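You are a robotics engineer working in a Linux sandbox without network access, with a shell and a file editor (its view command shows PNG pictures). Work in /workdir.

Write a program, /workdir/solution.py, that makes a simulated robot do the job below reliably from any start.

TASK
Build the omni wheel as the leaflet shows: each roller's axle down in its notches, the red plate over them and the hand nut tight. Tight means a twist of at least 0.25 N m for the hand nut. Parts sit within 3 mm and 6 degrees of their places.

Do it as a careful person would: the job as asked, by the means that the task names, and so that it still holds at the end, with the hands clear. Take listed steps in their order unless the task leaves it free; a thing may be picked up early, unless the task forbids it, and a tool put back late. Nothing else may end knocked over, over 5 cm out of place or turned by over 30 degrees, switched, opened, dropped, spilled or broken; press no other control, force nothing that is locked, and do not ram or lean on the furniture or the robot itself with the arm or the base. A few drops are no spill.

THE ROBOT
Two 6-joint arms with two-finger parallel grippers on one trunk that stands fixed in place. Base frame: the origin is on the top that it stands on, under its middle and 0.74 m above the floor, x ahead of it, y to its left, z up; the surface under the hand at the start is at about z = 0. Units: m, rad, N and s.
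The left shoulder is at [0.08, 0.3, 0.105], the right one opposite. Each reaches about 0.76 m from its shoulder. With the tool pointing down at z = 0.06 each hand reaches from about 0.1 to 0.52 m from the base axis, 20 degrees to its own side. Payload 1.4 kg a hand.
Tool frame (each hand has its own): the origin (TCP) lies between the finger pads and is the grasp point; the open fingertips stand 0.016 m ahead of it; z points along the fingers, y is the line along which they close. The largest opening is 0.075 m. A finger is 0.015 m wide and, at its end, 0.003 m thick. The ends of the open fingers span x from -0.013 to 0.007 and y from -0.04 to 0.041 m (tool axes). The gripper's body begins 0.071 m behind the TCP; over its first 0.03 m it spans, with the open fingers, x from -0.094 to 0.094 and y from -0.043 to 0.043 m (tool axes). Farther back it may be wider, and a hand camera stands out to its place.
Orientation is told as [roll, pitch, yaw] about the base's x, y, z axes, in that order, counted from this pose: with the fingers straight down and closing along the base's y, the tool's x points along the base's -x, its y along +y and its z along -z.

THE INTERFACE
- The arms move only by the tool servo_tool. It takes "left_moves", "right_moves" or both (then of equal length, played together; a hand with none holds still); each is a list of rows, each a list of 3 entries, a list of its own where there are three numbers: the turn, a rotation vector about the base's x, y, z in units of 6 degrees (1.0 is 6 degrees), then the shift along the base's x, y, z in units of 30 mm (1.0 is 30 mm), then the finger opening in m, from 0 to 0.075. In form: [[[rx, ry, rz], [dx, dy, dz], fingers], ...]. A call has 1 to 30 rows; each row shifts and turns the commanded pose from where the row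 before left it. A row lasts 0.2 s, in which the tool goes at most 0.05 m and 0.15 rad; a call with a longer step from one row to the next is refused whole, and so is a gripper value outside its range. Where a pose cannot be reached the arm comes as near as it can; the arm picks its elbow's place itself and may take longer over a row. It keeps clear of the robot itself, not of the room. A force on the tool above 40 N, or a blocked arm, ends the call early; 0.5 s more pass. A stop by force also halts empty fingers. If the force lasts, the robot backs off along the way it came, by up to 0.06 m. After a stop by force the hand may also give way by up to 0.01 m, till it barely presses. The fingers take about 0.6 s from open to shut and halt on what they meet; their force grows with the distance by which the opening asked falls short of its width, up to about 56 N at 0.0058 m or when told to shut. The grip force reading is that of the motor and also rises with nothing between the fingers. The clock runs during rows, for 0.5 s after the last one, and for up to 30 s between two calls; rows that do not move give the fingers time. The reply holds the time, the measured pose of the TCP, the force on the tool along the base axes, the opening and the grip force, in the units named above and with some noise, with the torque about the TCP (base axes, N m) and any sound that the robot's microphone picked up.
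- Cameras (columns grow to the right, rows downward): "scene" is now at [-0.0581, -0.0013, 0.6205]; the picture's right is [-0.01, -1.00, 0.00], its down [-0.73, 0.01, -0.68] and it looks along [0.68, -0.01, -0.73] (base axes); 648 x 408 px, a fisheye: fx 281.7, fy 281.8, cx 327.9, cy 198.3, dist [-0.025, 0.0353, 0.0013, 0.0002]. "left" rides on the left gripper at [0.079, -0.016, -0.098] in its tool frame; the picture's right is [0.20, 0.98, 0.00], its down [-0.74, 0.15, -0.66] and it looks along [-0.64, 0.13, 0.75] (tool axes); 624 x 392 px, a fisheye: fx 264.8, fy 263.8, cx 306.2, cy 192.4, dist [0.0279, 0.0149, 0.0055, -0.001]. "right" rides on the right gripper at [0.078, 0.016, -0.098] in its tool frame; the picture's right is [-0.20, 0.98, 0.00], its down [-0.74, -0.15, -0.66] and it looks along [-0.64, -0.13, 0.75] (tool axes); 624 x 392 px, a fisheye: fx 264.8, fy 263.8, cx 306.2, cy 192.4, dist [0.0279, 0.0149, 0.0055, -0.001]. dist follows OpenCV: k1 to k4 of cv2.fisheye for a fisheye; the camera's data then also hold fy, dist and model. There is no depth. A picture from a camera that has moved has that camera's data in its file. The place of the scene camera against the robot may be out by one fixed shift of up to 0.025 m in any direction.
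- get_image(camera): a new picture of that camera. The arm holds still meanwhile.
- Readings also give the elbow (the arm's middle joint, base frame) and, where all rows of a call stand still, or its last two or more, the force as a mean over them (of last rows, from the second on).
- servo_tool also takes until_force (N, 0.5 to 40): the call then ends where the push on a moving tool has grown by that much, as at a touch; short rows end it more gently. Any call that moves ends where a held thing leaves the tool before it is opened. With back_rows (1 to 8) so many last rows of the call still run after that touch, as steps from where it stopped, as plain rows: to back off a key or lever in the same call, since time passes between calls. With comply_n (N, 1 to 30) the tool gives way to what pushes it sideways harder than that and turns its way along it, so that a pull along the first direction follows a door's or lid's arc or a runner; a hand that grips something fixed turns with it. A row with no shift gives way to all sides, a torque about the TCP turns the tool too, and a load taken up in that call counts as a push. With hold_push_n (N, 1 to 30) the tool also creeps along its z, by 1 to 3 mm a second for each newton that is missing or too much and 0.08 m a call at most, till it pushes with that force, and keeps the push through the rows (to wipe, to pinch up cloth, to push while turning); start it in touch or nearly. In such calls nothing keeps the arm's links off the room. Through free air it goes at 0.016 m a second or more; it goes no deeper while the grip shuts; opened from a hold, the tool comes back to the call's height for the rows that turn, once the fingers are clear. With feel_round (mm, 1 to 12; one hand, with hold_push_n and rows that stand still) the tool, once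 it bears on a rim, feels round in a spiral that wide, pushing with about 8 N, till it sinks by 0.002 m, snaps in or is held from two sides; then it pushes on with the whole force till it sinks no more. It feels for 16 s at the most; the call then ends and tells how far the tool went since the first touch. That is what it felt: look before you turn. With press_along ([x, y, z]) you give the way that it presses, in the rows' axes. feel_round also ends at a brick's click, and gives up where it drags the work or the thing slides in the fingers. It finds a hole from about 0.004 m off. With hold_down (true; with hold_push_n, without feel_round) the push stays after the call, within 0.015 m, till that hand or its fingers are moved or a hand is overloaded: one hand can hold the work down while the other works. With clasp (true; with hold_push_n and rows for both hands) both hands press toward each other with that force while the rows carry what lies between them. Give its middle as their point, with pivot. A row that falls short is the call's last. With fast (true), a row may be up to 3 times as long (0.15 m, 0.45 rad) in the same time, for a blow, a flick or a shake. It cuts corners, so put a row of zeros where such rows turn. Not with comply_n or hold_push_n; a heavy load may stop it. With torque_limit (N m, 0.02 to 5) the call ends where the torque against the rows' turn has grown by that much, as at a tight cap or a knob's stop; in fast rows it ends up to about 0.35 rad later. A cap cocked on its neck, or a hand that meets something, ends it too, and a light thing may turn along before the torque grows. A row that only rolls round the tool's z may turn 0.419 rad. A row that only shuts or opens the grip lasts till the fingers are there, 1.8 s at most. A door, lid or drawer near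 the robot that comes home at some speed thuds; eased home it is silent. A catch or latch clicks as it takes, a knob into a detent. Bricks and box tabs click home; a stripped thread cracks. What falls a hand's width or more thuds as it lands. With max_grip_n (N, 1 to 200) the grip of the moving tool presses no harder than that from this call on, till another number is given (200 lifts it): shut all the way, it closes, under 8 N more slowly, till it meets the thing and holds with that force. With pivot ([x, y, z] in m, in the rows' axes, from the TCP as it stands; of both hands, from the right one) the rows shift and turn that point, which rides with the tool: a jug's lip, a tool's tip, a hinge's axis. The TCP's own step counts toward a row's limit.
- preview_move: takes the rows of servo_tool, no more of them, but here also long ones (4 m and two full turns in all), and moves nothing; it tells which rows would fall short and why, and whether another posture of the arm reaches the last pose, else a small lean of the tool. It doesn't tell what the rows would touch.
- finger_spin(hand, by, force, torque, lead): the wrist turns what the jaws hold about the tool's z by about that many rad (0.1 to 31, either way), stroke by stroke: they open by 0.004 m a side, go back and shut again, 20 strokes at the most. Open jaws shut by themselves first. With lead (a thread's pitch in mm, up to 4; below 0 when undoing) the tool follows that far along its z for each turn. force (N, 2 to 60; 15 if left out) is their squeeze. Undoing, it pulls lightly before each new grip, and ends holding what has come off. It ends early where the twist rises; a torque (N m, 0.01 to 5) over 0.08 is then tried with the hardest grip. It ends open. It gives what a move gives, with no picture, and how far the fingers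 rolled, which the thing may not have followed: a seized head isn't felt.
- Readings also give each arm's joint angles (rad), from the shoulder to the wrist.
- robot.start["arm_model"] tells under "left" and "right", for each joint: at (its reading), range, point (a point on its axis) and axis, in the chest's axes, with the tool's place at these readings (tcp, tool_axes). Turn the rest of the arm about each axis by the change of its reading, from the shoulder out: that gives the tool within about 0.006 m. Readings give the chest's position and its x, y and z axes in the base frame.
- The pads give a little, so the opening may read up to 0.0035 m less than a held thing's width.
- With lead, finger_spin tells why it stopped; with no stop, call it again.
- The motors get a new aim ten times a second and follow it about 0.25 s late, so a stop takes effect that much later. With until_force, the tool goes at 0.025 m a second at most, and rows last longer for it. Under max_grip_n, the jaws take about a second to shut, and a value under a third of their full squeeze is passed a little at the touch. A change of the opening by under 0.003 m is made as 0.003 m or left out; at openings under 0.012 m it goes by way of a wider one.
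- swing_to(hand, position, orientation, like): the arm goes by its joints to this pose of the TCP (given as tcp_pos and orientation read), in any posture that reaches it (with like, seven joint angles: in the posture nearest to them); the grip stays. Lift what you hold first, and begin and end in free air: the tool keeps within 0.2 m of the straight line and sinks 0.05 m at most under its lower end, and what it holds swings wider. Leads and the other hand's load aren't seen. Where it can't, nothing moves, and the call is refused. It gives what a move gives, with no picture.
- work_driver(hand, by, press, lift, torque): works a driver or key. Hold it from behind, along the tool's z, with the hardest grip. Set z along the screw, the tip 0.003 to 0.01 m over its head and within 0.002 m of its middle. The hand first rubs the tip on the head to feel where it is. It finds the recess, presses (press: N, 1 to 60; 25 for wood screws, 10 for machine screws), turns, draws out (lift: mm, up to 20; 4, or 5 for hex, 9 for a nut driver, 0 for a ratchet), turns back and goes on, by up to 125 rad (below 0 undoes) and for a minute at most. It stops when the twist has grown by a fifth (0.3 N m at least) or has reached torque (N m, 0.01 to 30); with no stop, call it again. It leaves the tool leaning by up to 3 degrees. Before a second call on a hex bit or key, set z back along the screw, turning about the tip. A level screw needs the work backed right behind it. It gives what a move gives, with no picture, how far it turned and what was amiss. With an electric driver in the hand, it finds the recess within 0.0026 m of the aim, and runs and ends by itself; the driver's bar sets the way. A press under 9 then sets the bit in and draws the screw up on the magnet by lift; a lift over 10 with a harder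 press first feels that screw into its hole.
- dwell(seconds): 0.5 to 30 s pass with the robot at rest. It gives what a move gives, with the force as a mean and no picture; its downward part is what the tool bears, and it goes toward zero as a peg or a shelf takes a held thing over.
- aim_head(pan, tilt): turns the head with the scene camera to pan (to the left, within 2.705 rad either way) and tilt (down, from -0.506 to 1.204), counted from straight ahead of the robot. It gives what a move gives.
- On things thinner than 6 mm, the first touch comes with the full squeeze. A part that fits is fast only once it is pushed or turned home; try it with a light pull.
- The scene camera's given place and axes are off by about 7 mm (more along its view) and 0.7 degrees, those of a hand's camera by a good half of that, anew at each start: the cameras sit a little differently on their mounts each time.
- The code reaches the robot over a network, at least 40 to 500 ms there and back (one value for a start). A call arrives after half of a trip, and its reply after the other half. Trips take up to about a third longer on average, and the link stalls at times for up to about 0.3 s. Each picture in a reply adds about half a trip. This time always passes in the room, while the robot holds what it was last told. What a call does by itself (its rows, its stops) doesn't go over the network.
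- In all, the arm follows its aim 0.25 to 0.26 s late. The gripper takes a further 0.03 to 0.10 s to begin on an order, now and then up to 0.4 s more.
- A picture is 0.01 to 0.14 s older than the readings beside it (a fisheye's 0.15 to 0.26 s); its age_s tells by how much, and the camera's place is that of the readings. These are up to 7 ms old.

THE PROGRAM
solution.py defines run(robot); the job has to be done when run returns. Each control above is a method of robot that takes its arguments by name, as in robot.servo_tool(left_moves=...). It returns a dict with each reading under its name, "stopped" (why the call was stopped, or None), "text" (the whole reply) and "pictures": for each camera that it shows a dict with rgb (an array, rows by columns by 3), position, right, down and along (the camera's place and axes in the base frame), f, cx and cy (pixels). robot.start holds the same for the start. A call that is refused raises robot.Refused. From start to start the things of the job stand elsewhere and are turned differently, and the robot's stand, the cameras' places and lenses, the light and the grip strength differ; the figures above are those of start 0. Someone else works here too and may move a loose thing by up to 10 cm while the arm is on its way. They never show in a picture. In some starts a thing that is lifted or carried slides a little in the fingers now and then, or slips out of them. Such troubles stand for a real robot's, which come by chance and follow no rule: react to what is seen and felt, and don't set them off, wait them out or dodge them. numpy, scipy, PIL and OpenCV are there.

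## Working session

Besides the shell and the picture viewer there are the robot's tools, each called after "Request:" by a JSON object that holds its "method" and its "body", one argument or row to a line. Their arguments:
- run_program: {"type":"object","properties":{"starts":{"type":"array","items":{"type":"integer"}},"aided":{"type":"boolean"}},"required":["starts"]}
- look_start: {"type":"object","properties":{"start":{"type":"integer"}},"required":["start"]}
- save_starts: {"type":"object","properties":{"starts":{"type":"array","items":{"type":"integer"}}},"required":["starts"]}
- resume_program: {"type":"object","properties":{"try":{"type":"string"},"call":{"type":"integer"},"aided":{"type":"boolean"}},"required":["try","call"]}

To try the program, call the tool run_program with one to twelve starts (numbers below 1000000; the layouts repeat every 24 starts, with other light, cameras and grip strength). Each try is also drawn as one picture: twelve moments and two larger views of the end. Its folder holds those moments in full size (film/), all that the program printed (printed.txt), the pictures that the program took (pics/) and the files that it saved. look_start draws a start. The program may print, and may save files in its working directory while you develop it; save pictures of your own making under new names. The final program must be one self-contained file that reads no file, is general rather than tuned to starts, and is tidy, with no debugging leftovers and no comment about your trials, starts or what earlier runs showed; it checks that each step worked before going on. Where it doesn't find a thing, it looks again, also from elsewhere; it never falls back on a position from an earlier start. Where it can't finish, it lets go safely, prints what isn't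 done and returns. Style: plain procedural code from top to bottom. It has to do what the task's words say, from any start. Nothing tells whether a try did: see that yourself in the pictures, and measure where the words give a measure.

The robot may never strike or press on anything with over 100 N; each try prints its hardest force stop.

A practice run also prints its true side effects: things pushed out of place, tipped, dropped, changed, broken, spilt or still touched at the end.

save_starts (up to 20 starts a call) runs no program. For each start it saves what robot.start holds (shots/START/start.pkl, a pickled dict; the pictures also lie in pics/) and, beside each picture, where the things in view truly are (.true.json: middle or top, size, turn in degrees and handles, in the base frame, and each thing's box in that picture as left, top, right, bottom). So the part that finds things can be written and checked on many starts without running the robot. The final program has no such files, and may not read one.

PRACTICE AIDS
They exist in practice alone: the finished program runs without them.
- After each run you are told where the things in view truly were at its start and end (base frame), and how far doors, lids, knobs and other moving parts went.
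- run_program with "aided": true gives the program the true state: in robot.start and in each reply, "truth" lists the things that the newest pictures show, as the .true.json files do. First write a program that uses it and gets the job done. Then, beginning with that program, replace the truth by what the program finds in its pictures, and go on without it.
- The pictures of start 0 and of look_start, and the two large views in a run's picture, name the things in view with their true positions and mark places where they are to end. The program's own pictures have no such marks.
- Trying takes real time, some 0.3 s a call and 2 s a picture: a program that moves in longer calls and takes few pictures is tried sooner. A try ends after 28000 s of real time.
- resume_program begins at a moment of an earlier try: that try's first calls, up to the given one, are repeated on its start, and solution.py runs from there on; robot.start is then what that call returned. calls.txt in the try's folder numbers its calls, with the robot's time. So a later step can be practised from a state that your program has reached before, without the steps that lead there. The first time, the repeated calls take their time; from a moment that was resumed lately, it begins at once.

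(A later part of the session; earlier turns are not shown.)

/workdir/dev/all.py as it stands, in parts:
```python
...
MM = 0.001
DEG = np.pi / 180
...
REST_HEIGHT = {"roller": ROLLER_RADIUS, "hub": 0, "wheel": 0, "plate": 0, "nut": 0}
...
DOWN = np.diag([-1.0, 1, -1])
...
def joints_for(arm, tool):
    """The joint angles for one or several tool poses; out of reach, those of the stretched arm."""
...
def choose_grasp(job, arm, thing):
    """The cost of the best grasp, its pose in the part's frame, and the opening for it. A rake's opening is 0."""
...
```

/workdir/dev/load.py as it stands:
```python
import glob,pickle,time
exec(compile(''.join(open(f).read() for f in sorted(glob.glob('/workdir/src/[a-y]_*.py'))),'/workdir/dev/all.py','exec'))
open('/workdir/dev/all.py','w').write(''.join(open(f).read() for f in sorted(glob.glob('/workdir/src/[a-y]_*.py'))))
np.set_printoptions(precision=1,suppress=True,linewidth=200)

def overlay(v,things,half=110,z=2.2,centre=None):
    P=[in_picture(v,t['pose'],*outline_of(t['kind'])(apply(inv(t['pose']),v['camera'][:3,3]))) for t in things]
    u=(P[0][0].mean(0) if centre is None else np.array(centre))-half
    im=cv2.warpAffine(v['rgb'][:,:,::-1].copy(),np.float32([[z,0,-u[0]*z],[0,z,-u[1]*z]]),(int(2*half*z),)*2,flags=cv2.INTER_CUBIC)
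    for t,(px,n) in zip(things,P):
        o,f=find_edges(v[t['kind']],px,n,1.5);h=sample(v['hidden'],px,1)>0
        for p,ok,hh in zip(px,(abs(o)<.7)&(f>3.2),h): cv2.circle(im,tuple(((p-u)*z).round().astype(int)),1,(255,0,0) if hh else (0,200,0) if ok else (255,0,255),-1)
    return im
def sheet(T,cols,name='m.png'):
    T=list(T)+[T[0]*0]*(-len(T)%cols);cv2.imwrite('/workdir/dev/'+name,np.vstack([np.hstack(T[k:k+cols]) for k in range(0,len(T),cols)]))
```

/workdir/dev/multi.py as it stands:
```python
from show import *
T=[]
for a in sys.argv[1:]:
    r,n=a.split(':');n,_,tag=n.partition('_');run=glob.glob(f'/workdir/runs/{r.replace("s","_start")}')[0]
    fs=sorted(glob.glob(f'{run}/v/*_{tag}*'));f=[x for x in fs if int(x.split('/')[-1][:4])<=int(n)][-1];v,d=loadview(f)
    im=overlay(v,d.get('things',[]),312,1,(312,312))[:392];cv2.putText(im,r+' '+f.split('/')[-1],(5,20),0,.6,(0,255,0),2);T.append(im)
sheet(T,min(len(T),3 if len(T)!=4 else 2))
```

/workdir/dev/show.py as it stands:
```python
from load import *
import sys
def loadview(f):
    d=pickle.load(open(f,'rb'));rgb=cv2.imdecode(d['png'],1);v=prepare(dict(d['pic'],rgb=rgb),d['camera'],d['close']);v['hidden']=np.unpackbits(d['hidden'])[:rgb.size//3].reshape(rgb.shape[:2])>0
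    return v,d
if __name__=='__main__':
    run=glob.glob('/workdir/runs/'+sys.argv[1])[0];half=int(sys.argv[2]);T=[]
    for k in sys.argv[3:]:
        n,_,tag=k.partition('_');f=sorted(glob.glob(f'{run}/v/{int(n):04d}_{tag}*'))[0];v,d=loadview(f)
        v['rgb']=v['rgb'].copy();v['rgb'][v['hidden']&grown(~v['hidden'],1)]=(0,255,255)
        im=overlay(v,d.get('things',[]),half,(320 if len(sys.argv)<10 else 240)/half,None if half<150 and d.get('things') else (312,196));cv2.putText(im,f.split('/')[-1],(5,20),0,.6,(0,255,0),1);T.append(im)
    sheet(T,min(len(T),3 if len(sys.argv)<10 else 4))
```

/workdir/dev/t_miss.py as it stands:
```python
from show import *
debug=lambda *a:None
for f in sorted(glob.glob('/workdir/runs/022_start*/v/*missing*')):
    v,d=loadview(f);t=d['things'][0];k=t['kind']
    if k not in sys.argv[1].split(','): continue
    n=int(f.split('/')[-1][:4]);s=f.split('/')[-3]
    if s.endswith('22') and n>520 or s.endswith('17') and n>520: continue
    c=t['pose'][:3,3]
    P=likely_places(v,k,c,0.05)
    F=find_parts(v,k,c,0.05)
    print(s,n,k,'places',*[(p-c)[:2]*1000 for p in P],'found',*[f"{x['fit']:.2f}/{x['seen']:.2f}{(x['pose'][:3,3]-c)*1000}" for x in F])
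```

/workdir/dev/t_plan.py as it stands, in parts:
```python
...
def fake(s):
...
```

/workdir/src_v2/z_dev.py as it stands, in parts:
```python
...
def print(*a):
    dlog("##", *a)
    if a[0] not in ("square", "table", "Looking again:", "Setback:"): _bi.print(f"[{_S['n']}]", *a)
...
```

View /workdir/dev/m.png

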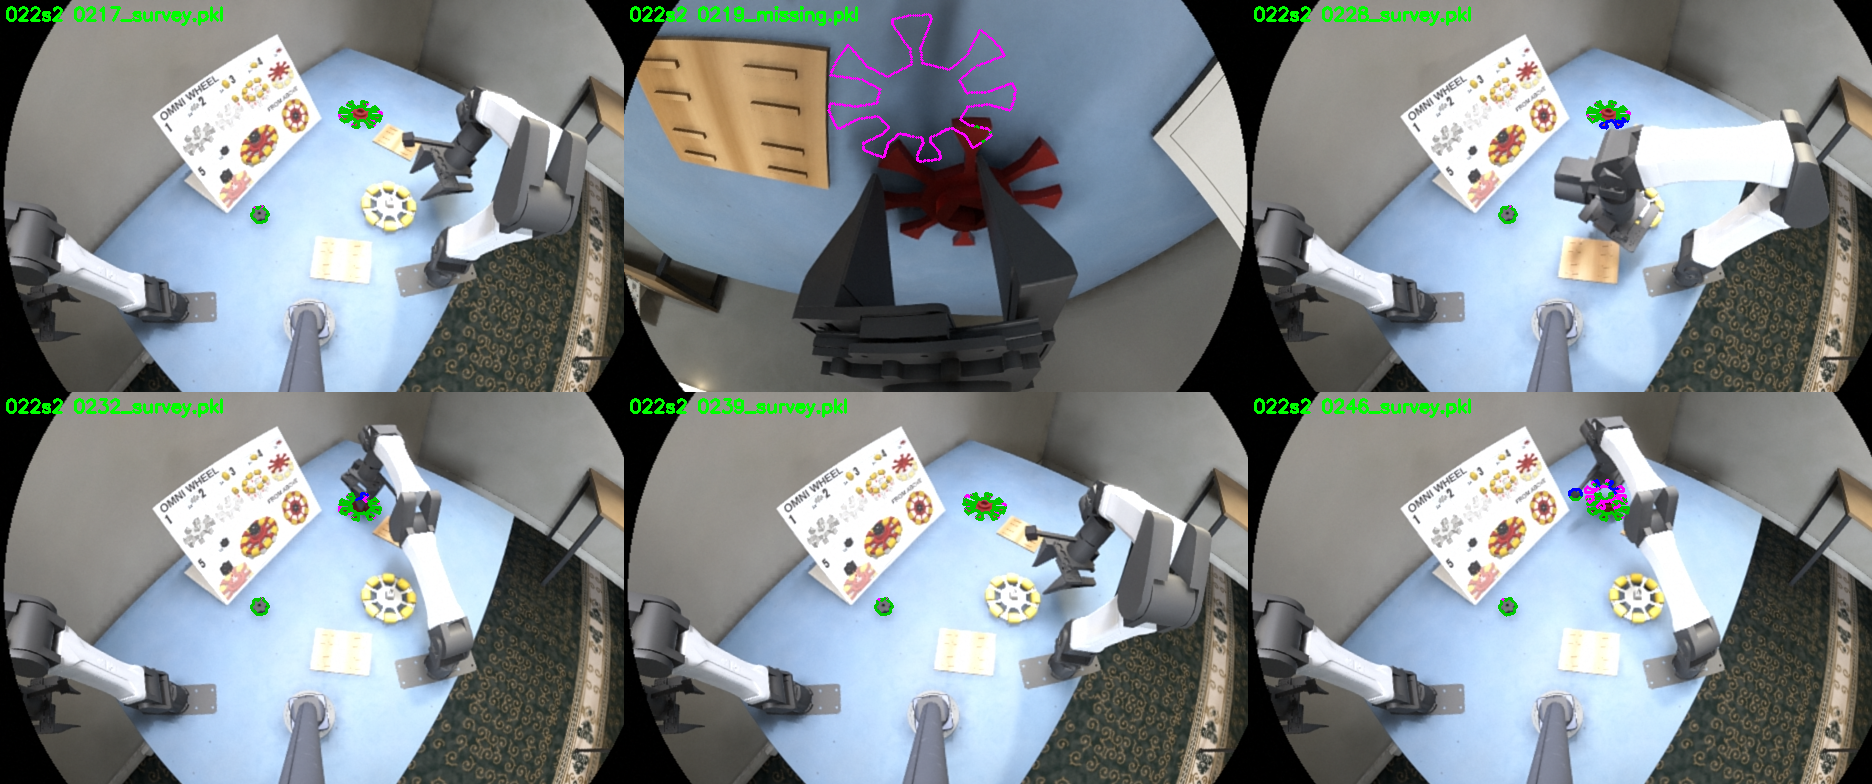

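```bash
cd /workdir/dev; cat > t_elb.py <<'E'
from load import *
arm={'base':np.array([.06,-.3,0])}
R=[]
for f in sorted(glob.glob('obs_022*.pkl')):
    for x in pickle.load(open(f,'rb')):
        if x['name']!='right': continue
        q=joints_for(arm,x['read'])
        if q[2]<-.45: R.append((round(q[2],2),f[13:-4],x['n'],x['kind'],(q/DEG).round(),(x['est'][:3,3]-[*x['true']['centre'][:2],REST_HEIGHT[x['kind']]])/MM))
for r in sorted(R,key=lambda r:r[0])[:45]: print(*r)
E
python t_elb.py | sed 's/  */ /g'; ./L 022_start2 229 231 'xxx' 400 | grep -v survey;  ./L 022_start2 262 275 'xxx' 150 | grep -v survey
```

```text
-1.09 22 141 roller [ 52. 59. -62. -9. -3. 9.] [ 0.1 -3.8 7.5]
-1.04 7 271 plate [-36. 57. -60. -6. 4. 9.] [ 3.8 -2.9 0.2]
-1.01 2 263 plate [ 6. 56. -58. -24. 2. 2.] [8.8 5.5 1.2]
-1.01 22 167 roller [ 63. 62. -58. -47. -1. -2.] [-4. -6.3 8.4]
-1.0 11 193 roller [-17. 57. -57. -7. 2. 105.] [ 1.4 -1.8 5.2]
-0.98 2 265 plate [ 6. 58. -56. -27. 2. 2.] [8.6 5.7 1. ]
-0.97 2 241 plate [ 8. 56. -56. -22. -8. -29.] [24.4 7.4 27.8]
-0.96 7 191 roller [-30. 58. -55. -31. 25. 35.] [ 6.6 -2.9 0. ]
-0.96 7 193 roller [-30. 61. -55. -34. 25. 35.] [ 6.5 -2.4 -0.1]
-0.95 17 324 roller [-17. 62. -54. -46. 17. 25.] [ -6.7 -16. 2.5]
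-0.94 2 261 plate [ 5. 54. -54. -24. 8. 17.] [6.6 3.1 0.3]
-0.92 17 322 roller [-17. 58. -53. -45. 17. 25.] [ -8.9 -17.1 2.9]
-0.92 22 165 roller [ 77. 60. -53. -45. -42. -40.] [-3. -3.2 9.9]
-0.92 5 280 roller [ -4. 65. -53. -62. 11. 6.] [ -1.4 -14.1 -0. ]
-0.91 22 143 roller [ 52. 57. -52. -17. -3. 9.] [ 0.1 -4. 8. ]
-0.88 7 189 roller [-30. 56. -51. -35. 24. 32.] [ 6.2 -2.9 0.2]
-0.86 11 195 roller [-17. 56. -49. -14. 2. 105.] [ 1.1 -1.5 4.9]
-0.86 5 206 roller [-20. 53. -49. -12. -1. 64.] [-0.3 -1.9 3.1]
-0.85 11 191 roller [-13. 54. -49. -14. -8. 98.] [3.1 0.7 1.1]
-0.85 17 320 roller [ -9. 56. -49. -50. -4. 41.] [ -8.1 -16.8 2.9]
-0.85 5 278 roller [ -4. 59. -49. -61. 11. 6.] [ -1.7 -14.1 0.1]
-0.82 11 250 plate [-23. 59. -47. -55. 2. 3.] [ 2.2 0.1 -0. ]
-0.82 22 169 roller [ 76. 56. -47. -48. -41. -36.] [-4.6 -7.2 8.2]
-0.82 7 273 plate [-36. 54. -47. -16. 3. 9.] [ 3.6 -2.2 0.2]
-0.8 0 117 roller [ 77. 50. -46. -22. -7. -25.] [10.8 -8. 14.1]
-0.79 5 208 roller [-20. 54. -45. -17. -1. 61.] [-0.8 -1.7 3.2]
-0.79 5 276 roller [ -1. 58. -45. -64. 3. -2.] [ -1.4 -13.9 -0.1]
-0.78 5 142 roller [ 14. 54. -44. -14. -22. 97.] [ 1.2 2.1 -0.5]
-0.77 11 248 plate [-24. 55. -44. -54. 2. 3.] [2. 0.4 0.1]
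-0.77 17 318 roller [-15. 56. -44. -57. 13. 17.] [ 0. -15. 4.5]
-0.76 22 171 roller [ 76. 58. -44. -53. -41. -36.] [-4.8 -8.4 8.2]
-0.76 7 137 roller [-19. 49. -44. -20. 15. 42.] [ 4.2 -1.8 -0.2]
-0.75 0 115 roller [ 79. 50. -43. -25. -7. -27.] [10.3 -7. 14.2]
-0.74 2 86 roller [ 17. 48. -42. -11. -0. 6.] [ 4. 1.1 -0.1]
-0.74 5 320 plate [-27. 54. -42. -56. -1. -9.] [-7.7 -5.3 1.8]
-0.71 0 119 roller [ 77. 50. -41. -28. -7. -24.] [11. -8.1 13.2]
-0.7 5 144 roller [ 14. 55. -40. -20. -22. 97.] [0.7 0.4 1.3]
-0.68 0 238 roller [ 63. 52. -39. -48. -16. -24.] [ 3.6 -1. 9.9]
-0.68 0 479 nut [ 43. 47. -39. -7. 1. -59.] [-0.2 -3.9 3.6]
-0.68 5 228 roller [-10. 59. -39. -74. 6. -90.] [1.5 1.6 3.5]
-0.68 7 139 roller [-18. 50. -39. -26. 14. 37.] [ 3.9 -1.5 0.1]
-0.67 0 236 roller [ 63. 49. -38. -46. -16. -24.] [ 2.6 -0.5 10.2]
-0.67 17 337 roller [ 14. 47. -39. -13. -3. 37.] [ -7.7 -18.3 4.8]
-0.67 5 240 roller [ -9. 59. -38. -75. 7. -91.] [ 0.6 -2.4 4.7]
-0.67 5 242 roller [ -9. 59. -39. -75. 7. -91.] [ 0.4 -1.6 4.6]
[229] > servo r 24 [400.4 -73.8 -16.5] t 397.1 [ 586.9 -245.4 65.1] F [-4.1, 0.0, -2.6] Tz 0.03 w 0.0547 
[229] lag [ -9. 1.2 -16.2] [-1. 2.7 0.7]
[230] > servo r 4 [ 9. -1.2 16.2] t 398.9 [ 600.4 -248.2 57.1] F [-3.4, 0.3, -6.8] Tz -0.04 w 0.0547 stopped in row 4 (right hand): the force on the tool passed its limit at 40 N (the readings are from after the stop); the commanded pose is now the measured one stops so far: 1, the hardest at 40 N stopped in row 4 (right hand): the force on the tool passed its limit at 40 N (the readings are from 
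[230] ## Setback: the right arm was stopped: stopped in row 4 (right hand): the force on the tool passed its limit at 40 N (the readings are from after the stop); the commanded pose is now the measured one
[231] > servo r 1 [0. 0. 0.] t 399.7 [ 597.1 -247.8 58. ] F [-11.3, -1.3, -7.2] Tz -0.02 w 0.0547 stops so far: 1, the hardest at 40 N
[231] lag [-3.3 0.4 0.9] [-0.1 0.7 0. ]

[262] > servo r 6 [9.1 5.2 4.9] t 474.1 [ 600.9 -240.3 84.3] F [-7.7, -1.5, -3.9] Tz 0.06 w 0.0547 stops so far: 2, the hardest at 40 N
[262] lag [-2.3 -1.4 -3.3] [0.2 0.4 0.4]
[263] learn plate fit 0.91 seen 1.00 sur 29 miss [ 3.9 0.4 1.9 0.2 0.3 -0. ] err [ 0.8 0.5 -0.9 6.3 0.2 3.4] at [ 617.9 -232.5 1. 0.1 0.5 42.5] ([0.60
[264] > servo r 8 [ 7.5 4.2 -25.7] t 476.8 [ 609.4 -235.9 60.9] F [6.7, 0.7, -0.2] Tz -0.02 w 0.0547 stops so far: 2, the hardest at 40 N
[264] lag [-1.1 -1. -0.6] [0.3 0.3 0.1]
[265] learn plate fit 0.93 seen 0.95 sur 1 miss [-0.1 0.6 -0.3 -0. 0. -0. ] err [ 0.7 0.4 -1.1 6.7 0.3 3.5] at [ 617.6 -232.4 1. 0.2 0.5 42.6] ([0.609
[266] > servo r 11 [ 3.1 1.3 -22.1] t 480.0 [ 611.3 -234.3 37.7] F [-3.7, -1.1, -1.2] Tz 0.01 w 0.0547 stops so far: 2, the hardest at 40 N
[266] lag [-2.1 -0.6 -1.6] [0.2 0.5 0.1]
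[268] > servo r 2 [0. 0. 0.] t 482.1 [ 611.6 -233.9 37.9] F [2.7, 0.0, 1.4] Tz 0.06 w 0.041 stops so far: 2, the hardest at 40 N
[269] > servo r 10 [-8.9 -2. 48.3] t 484.8 [ 603.1 -235.9 77.5] F [-31.9, -3.1, -13.6] Tz 0.02 w 0.041 stops so far: 2, the hardest at 40 N
[269] lag [-1.2 -0.2 -9.9] [ 0. 0.6 -0.1]
[270] held plate fit 0.94/0.00 seen 0.86 [ 4.8 0. 26.3] axis [-17.4 0.3 -54.6] was [ 1.3 -0.3 26. ] at [ 589.1 -237.3 14.9] ([0.572, -0.242, 0.015], 4
[270] put right [ 420. -160. 0. 0. 0. 60.] 1.2
[271] > servo r 14 [-195.1 77.6 -0.4] t 489.9 [ 405.6 -159.6 70.1] F [4.8, 1.7, 0.8] Tz -0.01 w 0.041 stops so far: 2, the hardest at 40 N
[271] lag [ -3.5 -1.5 -16. ] [-0.8 2.5 -0.4]
[272] > servo r 4 [ 3.5 1.5 16. ] t 491.5 [ 410. -157.5 84.8] F [5.3, 1.9, -1.3] Tz 0.03 w 0.041 stops so far: 2, the hardest at 40 N
[272] lag [ 0.9 0.6 -1.3] [-0.1 -0.1 -0. ]
[273] > servo r 15 [ 5.6 3.4 -56.4] t 495.2 [ 412.5 -154.6 36.1] F [1.6, 0.0, 3.7] Tz 0.07 w 0.041 stops so far: 2, the hardest at 40 N
[273] down [ 417.6 -160.2 -1.1 -0.2 -0.6 60.3]
[274] > servo r 3 [-2.7 -0.2 7.1] t 496.4 [ 412. -154.6 37.7] F [2.5, 0.9, -0.5] Tz -0.01 w 0.041 stops so far: 2, the hardest at 40 N
[275] > servo r 2 [0. 0. 0.] t 497.9 [ 411.9 -154.6 37.5] F [1.7, 0.7, 0.1] Tz -0.05 w 0.0549 stops so far: 2, the hardest at 40 N
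```

```bash
cd /workdir/dev; cat > t_still.py <<'E'
from load import *
import re
for f in sorted(glob.glob('obs_022*.pkl')):
    P={}
    for l in open(f'../runs/{f[4:-4]}/dbg.txt'):
        m=re.match(r'\[(\d+)\]   > servo r .* t [\d.]+ \[(.*?)\]',l)
        if m: P[int(m[1])]=np.array(m[2].split(),float)
    d=[norm(x['read'][:3,3]/MM-P[x['n']-1]) for x in pickle.load(open(f,'rb')) if x['n']-1 in P and x['name']=='right']
    print(f,np.percentile(d,[25,50,75,90,97,100]))
E
python t_still.py; ./L 022_start17 76 86 'lag' 170 | grep -v 'seats\|room\|servo l'; ./L 022_start17 196 310 'lag\|  > \|learn hub\|room\|line \|held' 190
```

```text
obs_022_start0.pkl [0.5 0.6 0.9 1.2 1.3 1.5]
obs_022_start11.pkl [0.5 0.7 0.9 1.  1.1 1.5]
obs_022_start17.pkl [0.5 0.6 0.9 1.  1.4 1.6]
obs_022_start2.pkl [0.5 0.7 0.9 1.1 1.3 2.5]
obs_022_start22.pkl [0.6 0.9 1.2 1.4 1.5 1.6]
obs_022_start5.pkl [0.4 0.5 0.7 0.8 0.9 2. ]
obs_022_start7.pkl [0.5 0.7 1.1 1.3 1.4 2.3]
[76] > servo r 8 [ -1.8 0.4 -27.7] t 159.1 [ 407.2 -310.3 50. ] F [0.0, 0.5, 2.1] Tz -0.01 w 0.0376 
[77] learn roller fit 0.98 seen 1.00 sur 1 miss [ 0.1 -0.9 0.4 -0.1 1.3 0. ] err [-0.9 -4.3 1.9 4.4 2.7 1.9] at [ 393.4 -330.3 13.2 -0.1 0. 99.8] ([0.406, -0.304, 0.012],
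[78] > servo r 10 [ -0.2 0.3 -22.2] t 162.6 [ 407. -310. 27.8] F [0.2, -0.1, -0.3] Tz -0.06 w 0.0376 
[80] > servo r 2 [0. 0. 0.] t 164.6 [ 406.7 -309.8 26.2] F [1.3, 0.6, 1.4] Tz 0.02 w 0.0225 
[81] > servo r 10 [ 2.1 0.5 51.8] t 167.4 [ 407.8 -309.5 72.8] F [-0.8, -0.1, -1.1] Tz 0.05 w 0.0225 
[82] held roller fit 0.90/1.00 seen 0.62 [-5.9 0.1 9.9] axis [-57.3 0.1 -1.4] was [-4.5 0.1 9.5] at [ 392.2 -329.7 59.1] ([0.406, -0.304, 0.058], -81.0, 4)
[83] > servo r 10 [-36.6 164.1 4.3] t 171.0 [ 372.1 -144.7 81.7] F [1.0, 0.2, 0.4] Tz 0.01 w 0.0225 
[84] learn hub fit 1.00 seen 0.93 sur 8105 miss [ -9.8 -31.1 1.4 0.4 -0.2 0. ] err [-1.2 -4.7 2.3 4.6 2.7 2.1] at [ 307.3 -254.8 0.2 0. -0. 0.9] ([0.315, -0.219, 0.026], 
[84] held roller fit 0.93/1.00 seen 0.62 [-6. 0.1 10.1] axis [-57.2 0.8 -2.7] was [-5.9 0.1 9.9] at [ 358.8 -182.4 65.8] ([0.367, -0.147, 0.065], -47.0, 3)
[84] line 18.0 [13.4 30. 32.5] [-0.2 0.2 -1.1]
[84] ## Setback: the roller could not be lined up with its place
[85] > servo r 8 [ 1.1 1. 35. ] t 174.3 [ 372.7 -144.4 111.6] F [-0.4, 0.6, -1.6] Tz -0.03 w 0.0225 
[86] survey h0.85[ 315. -219.] n0.75[ 218. -311.] n0.46[ 432. -141.] r1.00[306. 21.] r1.00[349. -75.] r0.44[ 579. -570.] n0.41[ 311. -444.] p0.96[ 425. -609.] r1.00[ 696.

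[196] learn roller fit 0.89 seen 1.00 sur 2324 miss [-19.5 14.1 4.2 -2.6 -3.5 -0.1] err [-1.6 -3.4 2. 3.1 3.4 1.1] at [ 362.5 -243.5 14.8 1.1 -1.8 84.8] ([0.369, -0.222, 0.014], -96.0, 15)
[196] grasp right roller [ 362.5 -243.5 14.8 1.1 -1.8 84.8] 6.7 [15. 0. 10.]
[198] learn roller fit 0.89 seen 1.00 sur 21 miss [ -0.8 0.5 -1.9 -3.7 -13.1 -1. ] err [-1.5 -3. 1.9 3.1 2.9 1.6] at [ 363.2 -244.2 13.8 4.1 -5.4 85. ] ([0.369, -0.222, 0.014], -96.0, 15)
[200] learn roller fit 0.81 seen 1.00 sur 2 miss [-1.7 -0.7 1.6 3.2 3.4 -1.2] err [-1.3 -3.1 1.9 3. 3. 1.6] at [ 363. -244.1 14.2 4.1 -4.9 84.7] ([0.369, -0.222, 0.014], -96.0, 15)
[208] survey h1.00[ 299. -236.] n0.75[ 218. -311.] r1.00[ 697. -459.] r0.98[349. -75.] r0.92[ 377. -224.] r0.87[ 575. -577.] p0.96[ 426. -609.] r1.00[ 680. -646.]
[211] seats [0 0 0 0 1 0 1 1] 0:0.99/3.2 1:- 2:- 3:- 4:1.00/0.3
[214] missing hub [ 300.3 -246. 0.4 0.3 -0.1 0.8]
[214] ## Looking again: the hub is not where it was last seen
[217] survey h0.91[ 308. -219.] n0.75[ 218. -311.] p0.97[ 426. -608.] r1.00[ 695. -456.] r1.00[ 574. -577.] r1.00[ 680. -646.] r1.00[349. -76.] r0.61[ 356. -250.] r0.92[ 377. -224.] r0.99[ 3
[220] seats [0 0 0 0 1 0 1 1] 0:1.00/3.2 1:- 4:1.00/0.6 5:- 6:1.00/0.4 7:1.00/0.6
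[223] seats [0 0 0 0 1 0 1 1] 0:1.00/3.7 1:- 2:- 3:- 4:1.00/0.2 5:-
[223] MARK roller 3 424
[224] survey h1.00[ 300. -239.] n0.75[ 218. -311.] p0.97[ 426. -608.] r1.00[ 695. -456.] r1.00[ 574. -577.] r1.00[ 680. -646.] r0.92[ 377. -224.] r1.00[ 358. -239.]
[224] grasp right roller [ 358.2 -239.2 13.7 1.1 -0.4 90.5] 6.3 [-45. 0. -10.]
[226] learn roller fit 0.93 seen 1.00 sur 2624 miss [ 1. 2.9 10.9 -3.5 22. 0.7] err [-1.2 -2.7 1.1 3.4 3.3 1.8] at [ 356.2 -238.3 22.4 -17. 16.2 89. ] ([0.365, -0.22, 0.022], -91.0, 27)
[226] grasp right roller [ 356.2 -238.3 22.4 -17. 16.2 89. ] 5.6 [-45. 0. 0.]
[228] learn roller fit 0.94 seen 1.00 sur 3 miss [-2.5 0.1 3.5 -2.9 0.3 0.1] err [-1.5 -2.7 1.1 3.3 3.6 1.7] at [ 357.3 -239.7 24.2 -17.6 16. 88.5] ([0.365, -0.22, 0.022], -91.0, 27)
[230] learn roller fit 0.92 seen 1.00 sur 2 miss [-1.8 0.4 2. 0.3 0.7 -0.6] err [-1.6 -2.7 1.1 3.3 3.7 1.6] at [ 358. -240.6 25.2 -17.8 16.2 88. ] ([0.365, -0.22, 0.022], -91.0, 27)
[239] survey h0.86[ 321. -223.] n0.75[ 218. -311.] p0.97[ 425. -609.] r0.96[349. -76.] r1.00[ 695. -456.] r1.00[ 574. -577.] r1.00[ 680. -646.] r0.92[ 377. -224.]
[242] seats [0 0 0 0 1 0 1 0] 0:- 1:- 2:- 7:1.00/2.3
[245] seats [0 0 0 1 0 1 1 1] 3:0.99/0.4 4:- 5:1.00/0.8 6:1.00/0.2 7:0.99/1.3
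[245] MARK roller 4 478
[246] survey h1.00[ 316. -236.] n0.75[ 218. -311.] p0.97[ 426. -609.] r1.00[ 696. -456.] r1.00[349. -75.] r1.00[ 574. -577.] r1.00[ 680. -646.]
[246] grasp right roller [348.6 -75.5 12.3 0. 0. 171.7] 0.5 [180. 0. 0.]
[248] learn roller fit 0.97 seen 0.93 sur 5587 miss [ 3.8 16.4 7.5 2.9 -1.2 0. ] err [-2. -2. 0.5 2.8 3.7 1. ] at [344.6 -87.2 18.3 0.1 0.5 170.5] ([0.345, -0.075, 0.012], -8.0, 0)
[248] grasp right roller [344.6 -87.2 18.3 0.1 0.5 170.5] 0.2 [180. 0. 0.]
[250] learn roller fit 0.96 seen 1.00 sur 3 miss [-0.7 1.3 1.3 0.7 -0. -0.1] err [-1.9 -2. 0.5 2.7 3.8 1.2] at [344.3 -88.2 18.8 0.1 0.6 170.7] ([0.345, -0.075, 0.012], -8.0, 0)
[252] learn roller fit 0.98 seen 1.00 sur 0 miss [-0. -0.5 0. -0.6 1.1 -0. ] err [-1.9 -2. 0.6 2.7 3.8 1.2] at [344.2 -88.3 18.9 0. 0.5 170.7] ([0.345, -0.075, 0.012], -8.0, 0)
[269] seats [0 1 0 1 0 1 1 1] 1:1.00/0.4 2:- 3:0.99/0.4 4:-
[269] MARK roller 5 532
[270] survey h0.98[ 313. -247.] n0.75[ 218. -311.] r0.56[ 352. -174.] p0.97[ 426. -609.] r1.00[ 696. -456.] r1.00[ 574. -577.] r1.00[ 680. -646.]
[270] grasp right roller [ 574.3 -576.8 11.5 0. -0. 92.7] 3.3 [180. 0. -45.]
[272] missing roller [ 574.3 -576.8 11.5 0. -0. 92.7]
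[272] ## Setback: the roller is not where it was last seen
[274] survey h0.98[ 313. -247.] n0.75[ 218. -311.] n0.51[ 675. -437.] p0.99[ 425. -608.] r0.83[ 697. -449.] r0.76[ 352. -173.] r1.00[ 680. -646.]
[277] seats [0 1 0 1 0 1 1 0] 0:- 4:- 5:0.99/0.7 6:0.97/0.4 7:1.00/2.4
[280] seats [0 1 0 1 0 1 1 0] 0:- 1:1.00/0.6 2:- 3:1.00/0.3 4:-
[280] MARK roller 4 558
[281] survey h1.00[ 316. -241.] n0.75[ 218. -311.] r0.96[ 368. -266.] n0.51[ 675. -437.] p0.99[ 425. -608.] r0.83[ 697. -449.] r0.76[ 352. -173.] r1.00[ 680. -646.]
[281] grasp right roller [ 368.2 -266.3 17.6 -6.4 11.5 61.5] 0.8 [-0. 0. 0.]
[283] learn roller fit 0.90 seen 1.00 sur 1103 miss [-0.8 3. 13.2 0.5 17.1 -0.1] err [-1.7 -2. -0.6 4.3 3.2 0.5] at [ 366.4 -265.1 24.4 -8.1 13.9 60.2] ([0.371, -0.247, 0.021], -118.0, 31)
[283] grasp right roller [ 366.4 -265.1 24.4 -8.1 13.9 60.2] 0.9 [-0. 0. 0.]
[285] learn roller fit 0.92 seen 1.00 sur 1 miss [0.3 0.6 1.1 0.6 1.9 0.3] err [-1.7 -2. -0.5 4.5 3.2 0.5] at [ 365.8 -265.9 25.2 -8.6 14.8 60.4] ([0.371, -0.247, 0.021], -118.0, 31)
[287] learn roller fit 0.92 seen 1.00 sur 1 miss [ 0. -0.4 1.2 1.6 2.1 -0.1] err [-1.7 -2. -0.2 4.3 3.2 0.5] at [ 365.5 -266. 25.7 -9. 15.6 60.3] ([0.371, -0.247, 0.021], -118.0, 31)
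[304] seats [0 1 0 1 0 1 1 1] 4:- 5:1.00/0.7 6:1.00/0.5 7:1.00/0.2
[304] MARK roller 5 609
[305] survey h1.00[ 314. -246.] n0.75[ 218. -311.] r0.75[ 350. -173.] n0.51[ 675. -437.] p0.99[ 425. -608.] r0.83[ 697. -449.] r1.00[ 680. -646.]
[305] grasp right roller [ 696.6 -448.5 11.9 -0. 0. 140.8] 3.4 [180. 0. -45.]
[307] missing roller [ 696.6 -448.5 11.9 -0. 0. 140.8]
[307] ## Setback: the roller is not where it was last seen
[309] survey h1.00[ 314. -246.] n0.73[ 218. -311.] n0.44[ 709. -365.] p0.97[ 426. -609.] r1.00[ 696. -457.] r0.78[ 351. -173.] r1.00[ 680. -646.]
```

```bash
cd /workdir/dev; python multi.py 022s17:82 022s17:84 022s17:191_l 022s17:196 022s17:200 022s17:230 022s17:272 022s17:307 022s17:360; ./L 022_start17 184 195 'lag\|  > \|room' 170;  ./L 022_start17 201 206 'lag' 150; ./L 022_start17 231 237 'lag' 150
```

```text
[185] learn hub fit 1.00 seen 0.87 sur 1450 miss [-0.9 4.5 -2.9 -0.6 -0.4 -0. ] err [-1.2 -3.4 1.3 4.1 3.5 1.1] at [ 298.2 -236.8 -0.1 0. 0. -6.1] ([0.311, -0.216, 0.026]
[185] held roller fit 0.99/1.00 seen 0.69 [-5.1 -0. 16.9] axis [-57. 1.6 -5.2] was [-4.8 -0. 16.4] at [ 293.4 -299.6 66.1] ([0.307, -0.279, 0.068], 175.0, 76)
[185] line 18.0 [ 0.3 4.6 35.6] [1. 1.5 0.5]
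[187] learn hub fit 1.00 seen 0.82 sur 3 miss [ 0.8 1.6 -0. 0. 0.1 0.3] err [-1.2 -3.5 1.7 3.8 3.5 0.9] at [ 298.5 -236.1 -0.1 0. 0. -6.1] ([0.311, -0.216, 0.026], -141.0
[187] held roller fit 0.88/1.00 seen 0.68 [-4.8 0.1 16.3] axis [-57.2 1.1 -3.1] was [-5. -0. 16.6] at [ 292.1 -294. 32.9] ([0.306, -0.274, 0.034], 174.0, 75)
[187] line 18.0 [-0.3 0.5 1.2] [ 0.6 0. -0.2]
[189] learn hub fit 0.96 seen 0.79 sur 1 miss [ 1.2 0.1 -0.5 0. 0. -0. ] err [-1.2 -3.4 2. 3.5 3.5 0.9] at [ 298.7 -235.7 -0.2 0. 0. -6.1] ([0.311, -0.216, 0.026], -141.0
[189] line 0.0 [-0.3 -0.5 0.4] [ 0.2 0.4 -0.1]
[193] learn hub fit 1.00 seen 0.83 sur 1 miss [-2.1 -0.6 0.4 -0. 0.2 0. ] err [-1.3 -3.4 2.2 3.1 3.4 1. ] at [ 298.6 -235.9 -0.1 0. 0. -6.2] ([0.311, -0.216, 0.026], -141
[193] seats [1 1 0 0 1 0 1 1] 0:0.94/0.4 2:- 3:- 4:1.00/0.5 5:- 6:0.99/0.4
[193] MARK roller 5 364
[194] survey h1.00[ 299. -236.] n0.75[ 218. -311.] r1.00[ 574. -577.] r1.00[ 375. -225.] r0.97[349. -75.] r1.00[ 696. -456.] p0.96[ 426. -609.] r1.00[ 680. -646.]
[194] grasp right roller [ 374.7 -225.3 11.9 -0. 0. 81.4] 9.6 [-75. 0. 0.]

[201] > servo r 10 [ 0.9 -2.2 -21.9] t 399.3 [ 371.5 -221. 38.4] F [0.3, 2.7, 8.3] Tz -0.08 w 0.056 
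[202] > servo r 7 [ 0.3 -1. -12.3] t 401.6 [ 371.6 -220.5 37.6] F [-0.3, 2.5, 16.3] Tz -0.12 w 0.0561 
[204] > servo r 2 [0. 0. 0.] t 403.3 [ 366.4 -223.7 38.1] F [0.9, 0.4, 0.2] Tz -0.01 w 0.0303 stopped in row 1 (right hand): the force on the tool pas
[205] > servo r 10 [-0. 2.7 50.3] t 405.5 [ 366.1 -222.4 76.3] F [-0.7, -0.2, -2.5] Tz -0.02 w 0.0 stopped in row 7 (right hand): the held thing left 
[205] ## Setback: the right arm was stopped: stopped in row 7 (right hand): the held thing left the tool; the commanded pose is now the measured one
[206] > servo r 2 [0. 0. 0.] t 406.9 [ 366.4 -222.3 76. ] F [1.7, 0.2, 0.4] Tz 0.01 w 0.014 stops so far: 1, the hardest at 40 N

[231] > servo r 10 [ 0. -5.7 -20.8] t 471.9 [ 362.1 -210.8 43.1] F [2.3, 4.1, 5.9] Tz -0.11 w 0.0559 stops so far: 1, the hardest at 40 N
[232] > servo r 7 [ -0.1 -4.3 -10.2] t 474.2 [ 362.4 -210.8 42.3] F [2.8, 6.7, 11.7] Tz -0.15 w 0.0559 stops so far: 1, the hardest at 40 N
[233] > servo r 7 [-0.4 -4.3 -9.4] t 476.5 [ 362.2 -211.2 41.6] F [-0.1, 6.6, 16.4] Tz -0.16 w 0.056 stops so far: 1, the hardest at 40 N
[235] > servo r 2 [0. 0. 0.] t 479.1 [ 360.8 -229.3 44.2] F [1.9, 6.2, 14.9] Tz -0.01 w 0.021 stops so far: 1, the hardest at 40 N
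[236] > servo r 12 [-1. -3.6 55.3] t 481.1 [ 360.2 -238.6 54.2] F [-0.5, -0.1, 0.4] Tz 0.06 w 0.0 stopped in row 6 (right hand): the held thing left t
[236] ## Setback: the right arm was stopped: stopped in row 6 (right hand): the held thing left the tool; the commanded pose is now the measured one
[237] > servo r 2 [0. 0. 0.] t 482.5 [ 360.8 -237.1 52.1] F [0.1, 0.2, 0.6] Tz 0.01 w 0.014 stops so far: 1, the hardest at 40 N
```

View /workdir/dev/m.png

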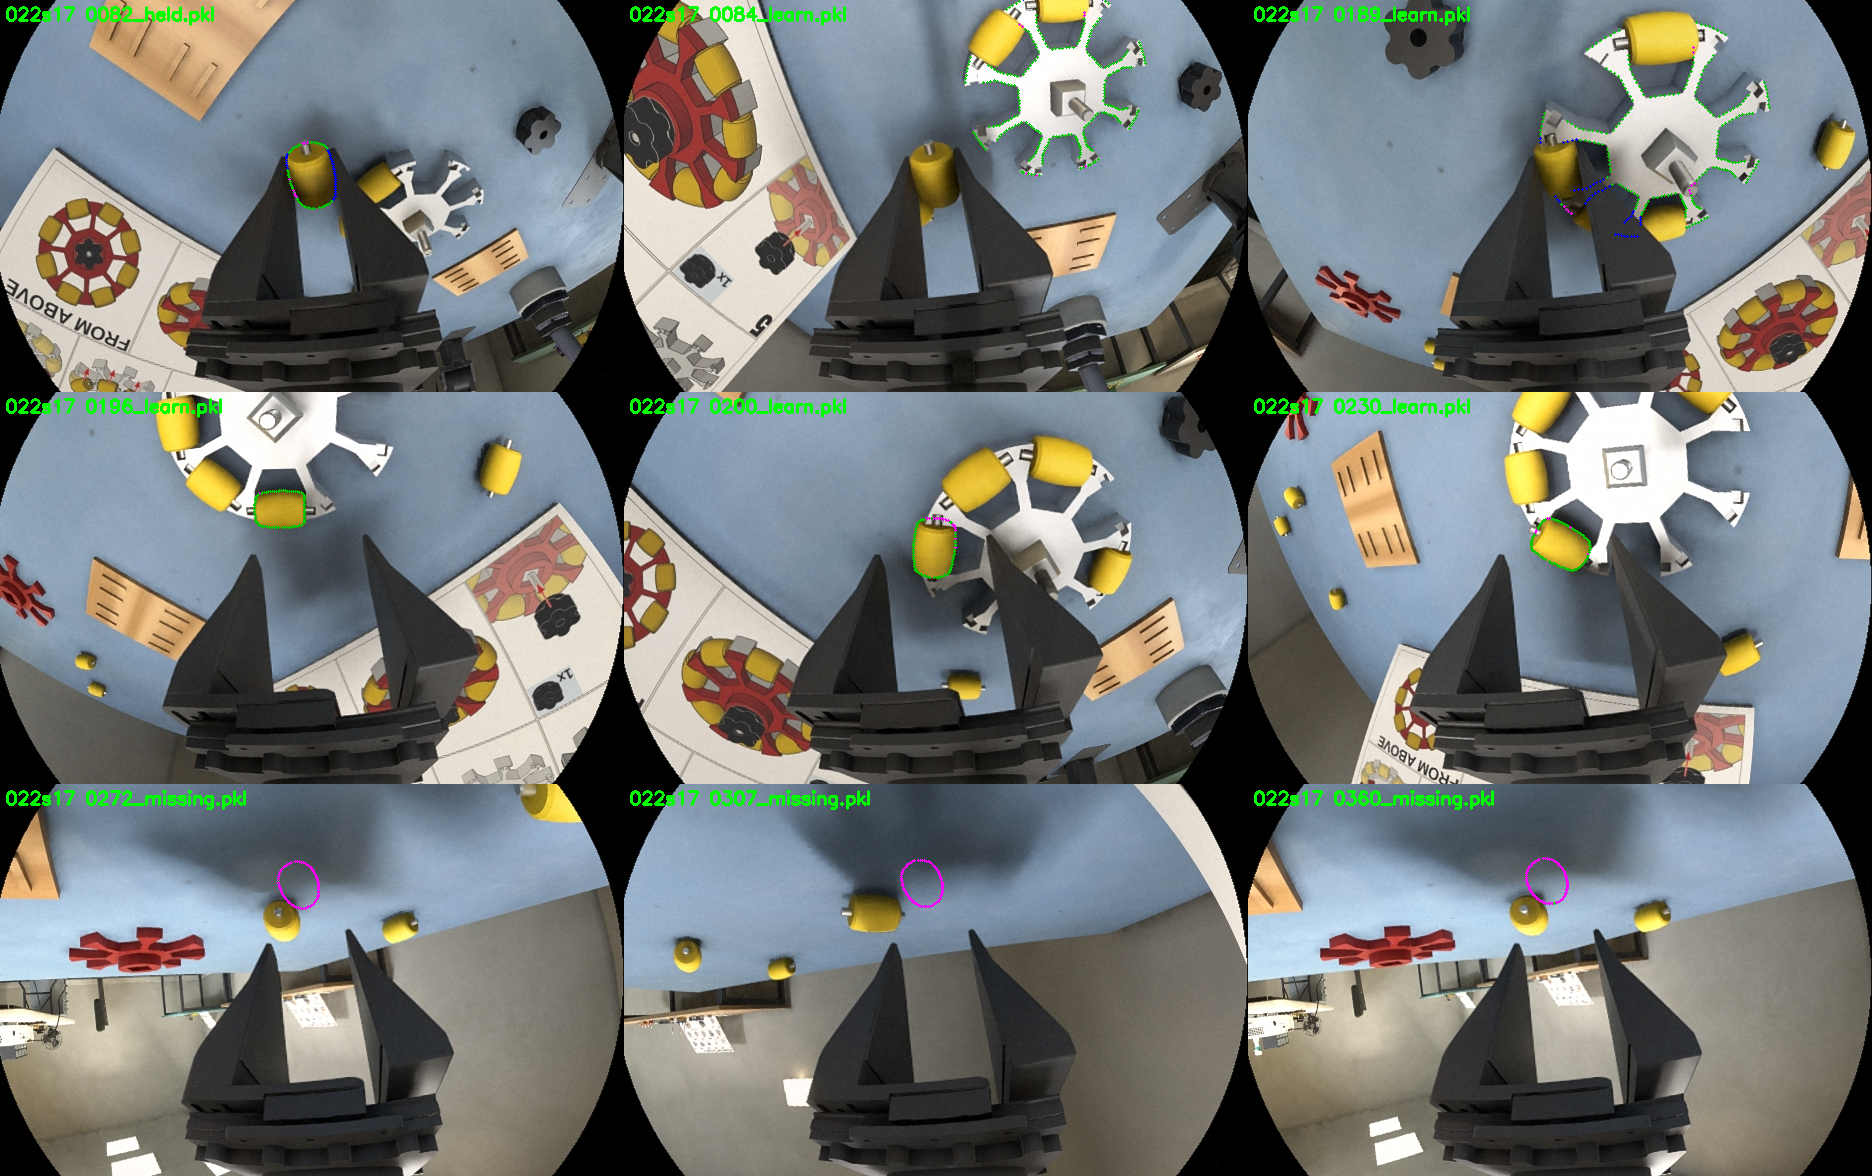

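```bash
cd /workdir/dev; python t_miss.py roller,plate | cut -c1-200; cat t_plan.py | head -24; cat > t_near.py <<'E'
from load import *
import json
R=[]
for s in range(24):
    T=json.load(open(glob.glob(f'../shots/{s}/pics/*scene.true.json')[0]))
    T=T['things'] if isinstance(T,dict) else T
    for t in T:
        if 'centre' in t:
            for b in ((.06,-.3),(.06,.3),(0,0)):
                r=norm(np.array(t['centre'][:2])-b)
                if r<.15: R.append((round(r,3),s,t['name'],t['centre'],b))
for r in sorted(R): print(*r)
E
python t_near.py | grep -v rack; grep -l 'left the tool' ../runs/*/dbg.txt
```

```text
022_start17 272 roller places [-24. -72.] found 0.54/0.96[-22.5 -55.1   8.2]
022_start17 307 roller places [  4. -72.] found 0.58/1.00[ -8.3 -52.3   4. ]
022_start17 360 roller places [-28. -72.] found 0.45/1.00[-25.9 -59.7   6.6]
022_start2 219 plate places [94. -6.] [116.   6.] [56. 78.] found
from load import *
import os,builtins
LY=pickle.load(open('layouts.pkl','rb'));B=[np.array([.06,.3,0]),np.array([.06,-.3,0])]
if not os.path.exists('leaf.pkl'):
    LF={}
    for s in range(24):
        c=pickle.load(open(f'../shots/{s}/start.pkl','rb'))['pictures']['scene'];v=prepare(c,stated_camera(c));v['camera']=true_head_camera(v,B)
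        L=find_leaflet(v);v['hidden']=leaflet_mask(v,L);LF[s]=(L,find_table(v,L))
    pickle.dump(LF,open('leaf.pkl','wb'))
LF=pickle.load(open('leaf.pkl','rb'))
def fake(s):
    job=begin(None);job['leaflet'],job['edges']=LF[s]
    for a in job['arms']: a.update(read=pose(turn(Z,70*DEG*a['side']),a['base'])@pose(DOWN,(.25,0,.1)),width=.075)
    for t in LY[s]:
        k=t['name'].split()[-1]
        if k in RADIUS:
            th=dict(kind=k,pose=pose(turn(Z,t['yaw']*DEG),[*t['centre'][:2],t['centre'][2] if k=='roller' else 0]),fit=1,seen=1)
            if k=='hub': job['wheel']=th
            else: job['things'].append(th)
    job['builder']=job['arms'][1];return job
def seats(job):
    arm=job['builder'];hold=grasps('roller',*np.zeros((3,1)))[0];arm['held']=dict(kind='roller',pose=inv(hold))
    index, flip, lean = combinations(np.arange(8), [0, np.pi], np.array([0, -10, 10, -18, 18]) * DEG)
    tools=job['wheel']['pose']@seat_of(index) @ pose(turn(Z, flip) @ turn(X, lean))@hold
0.085 15 rubber roller [0.043, 0.073, 0.012] (0, 0)
0.089 1 hand nut [0.088, -0.014, 0.009] (0, 0)
0.098 18 rubber roller [0.089, 0.041, 0.012] (0, 0)
0.1 7 hand nut [0.15, -0.256, 0.009] (0.06, -0.3)
0.101 16 rubber roller [0.072, 0.071, 0.012] (0, 0)
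0.104 12 hand nut [0.092, 0.048, 0.009] (0, 0)
0.106 13 rubber roller [0.056, 0.09, 0.012] (0, 0)
0.107 12 rubber roller [0.149, -0.24, 0.012] (0.06, -0.3)
0.108 1 rubber roller [0.154, -0.246, 0.012] (0.06, -0.3)
0.111 3 hand nut [0.038, 0.104, 0.009] (0, 0)
0.111 22 rubber roller [0.151, -0.236, 0.012] (0.06, -0.3)
0.112 6 rubber roller [-0.014, 0.216, 0.012] (0.06, 0.3)
0.115 4 hand nut [0.123, 0.204, 0.009] (0.06, 0.3)
0.117 5 rubber roller [0.115, -0.02, 0.012] (0, 0)
0.12 21 rubber roller [0.047, -0.11, 0.012] (0, 0)
0.123 0 rubber roller [0.078, 0.095, 0.012] (0, 0)
0.123 4 rubber roller [0.139, -0.206, 0.012] (0.06, -0.3)
0.123 15 rubber roller [0.076, -0.097, 0.012] (0, 0)
0.124 14 rubber roller [0.184, -0.299, 0.012] (0.06, -0.3)
0.126 0 rubber roller [0.164, -0.229, 0.012] (0.06, -0.3)
0.126 6 rubber roller [0.105, 0.069, 0.012] (0, 0)
0.128 11 rubber roller [0.092, 0.089, 0.012] (0, 0)
0.133 10 rubber roller [0.162, -0.215, 0.012] (0.06, -0.3)
0.133 23 rubber roller [0.018, 0.132, 0.012] (0, 0)
0.134 21 rubber roller [0.183, 0.246, 0.012] (0.06, 0.3)
0.136 8 rubber roller [0.196, -0.303, 0.012] (0.06, -0.3)
0.138 7 rubber roller [0.112, -0.081, 0.017] (0, 0)
0.139 1 rubber roller [0.195, -0.333, 0.012] (0.06, -0.3)
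0.139 15 rubber roller [0.126, 0.058, 0.012] (0, 0)
0.139 21 rubber roller [0.135, 0.032, 0.012] (0, 0)
0.144 20 rubber roller [0.1, 0.104, 0.012] (0, 0)
0.147 1 rubber roller [0.128, 0.072, 0.012] (0, 0)
../runs/022_start17/dbg.txt
../runs/022_start22/dbg.txt
```

```bash
cd /workdir/dev; sed -n 25,60p t_plan.py; cat > t_near2.py <<'E'
from t_plan import *
debug=lambda *a:None
for s in range(24):
    job=fake(s)
    for t in job['things']:
        c=[choose_grasp(job,a,t) for a in job['arms']]
        if min(x[0] for x in c)>6: print(s,t['kind'],t['pose'][:2,3]*1000,*[(round(x[0],1),round(x[2]*1000),Rotation.from_matrix(x[1][:3,:3]@DOWN).as_euler('ZXY',True).round()) for x in c])
E
time python t_near2.py | sed 's/np.float64//g;s/array//g'
```

```text
    c=(abs(lean)/(6*DEG)+effort(dict(job,things=[]),arm,tools,.03,job['wheel'])).reshape(8,-1).min(1);arm['held']=None;return c
def nutrange(job):
    arm=job['builder'];tools=raised(job['wheel']['pose'],.035)@grasps('nut',*combinations(np.arange(72)*5*DEG,[0],[0]))
    j=joints_for(arm,tools);ok=reachable(arm,j,.15)&(clearance(dict(job,things=[]),arm,j,.054,job['wheel'])[0]>.015)
    return 5*max(len(x) for x in ''.join('01'[int(o)] for o in np.r_[ok,ok]).split('0'))
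if __name__=='__main__':
  rng=np.random.default_rng(0)
  for s in range(24):
    job=fake(s);c=seats(job);n=nutrange(job)
    g=[(t['kind'][0],[choose_grasp(job,a,t)[0] for a in job['arms']]) for t in job['things']]
    P=job['wheel']['pose'];M=[]
    for a in np.arange(12)*30*DEG:
        job['wheel']['pose']=pose(at=turn(Z,a)@X*.09)@P
        ac,bk,_=apply(inv(job['leaflet']),job['wheel']['pose'][:3,3])
        if abs(ac)<.27 and bk>-.07: continue
        M.append((seats(job).max(),nutrange(job)))
    M=np.array(M)
    print(s,'seat',round(c.max(),1),'nut',n,'| moved',np.sort(M[:,0])[-3:],M[:,1].min(),'|',*[f"{k}{'LR'[int(v[1]<v[0]+5)]}{min(v[0]+5,v[1]):.0f}" for k,v in g])
3 roller [ 708. -264.] ((inf), 38, ([-0.,  0., 25.])) ((7.5), 56, ([150.,   0., -45.]))
3 roller [ 625. -276.] ((inf), 38, ([-0.,  0., 25.])) ((6.9), 56, ([135.,   0., -30.]))
5 roller [ 777. -349.] ((inf), 38, ([-0.,  0., 25.])) ((17.5), 0, ([73., 55., -0.]))
15 roller [43. 73.] ((7.8), 56, ([-120.,    0.,  -30.])) ((8.9), 38, ([-0.,  0., 25.]))
17 roller [ 665. -632.] ((inf), 38, ([-0.,  0., 25.])) ((11.8), 56, ([-105.,   10.,  -50.]))
20 roller [ 572. -267.] ((inf), 38, ([-0.,  0., 25.])) ((8.0), 56, ([ 75.,   0., -20.]))
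real	0m18.441s
user	0m17.391s
sys	0m0.145s
```

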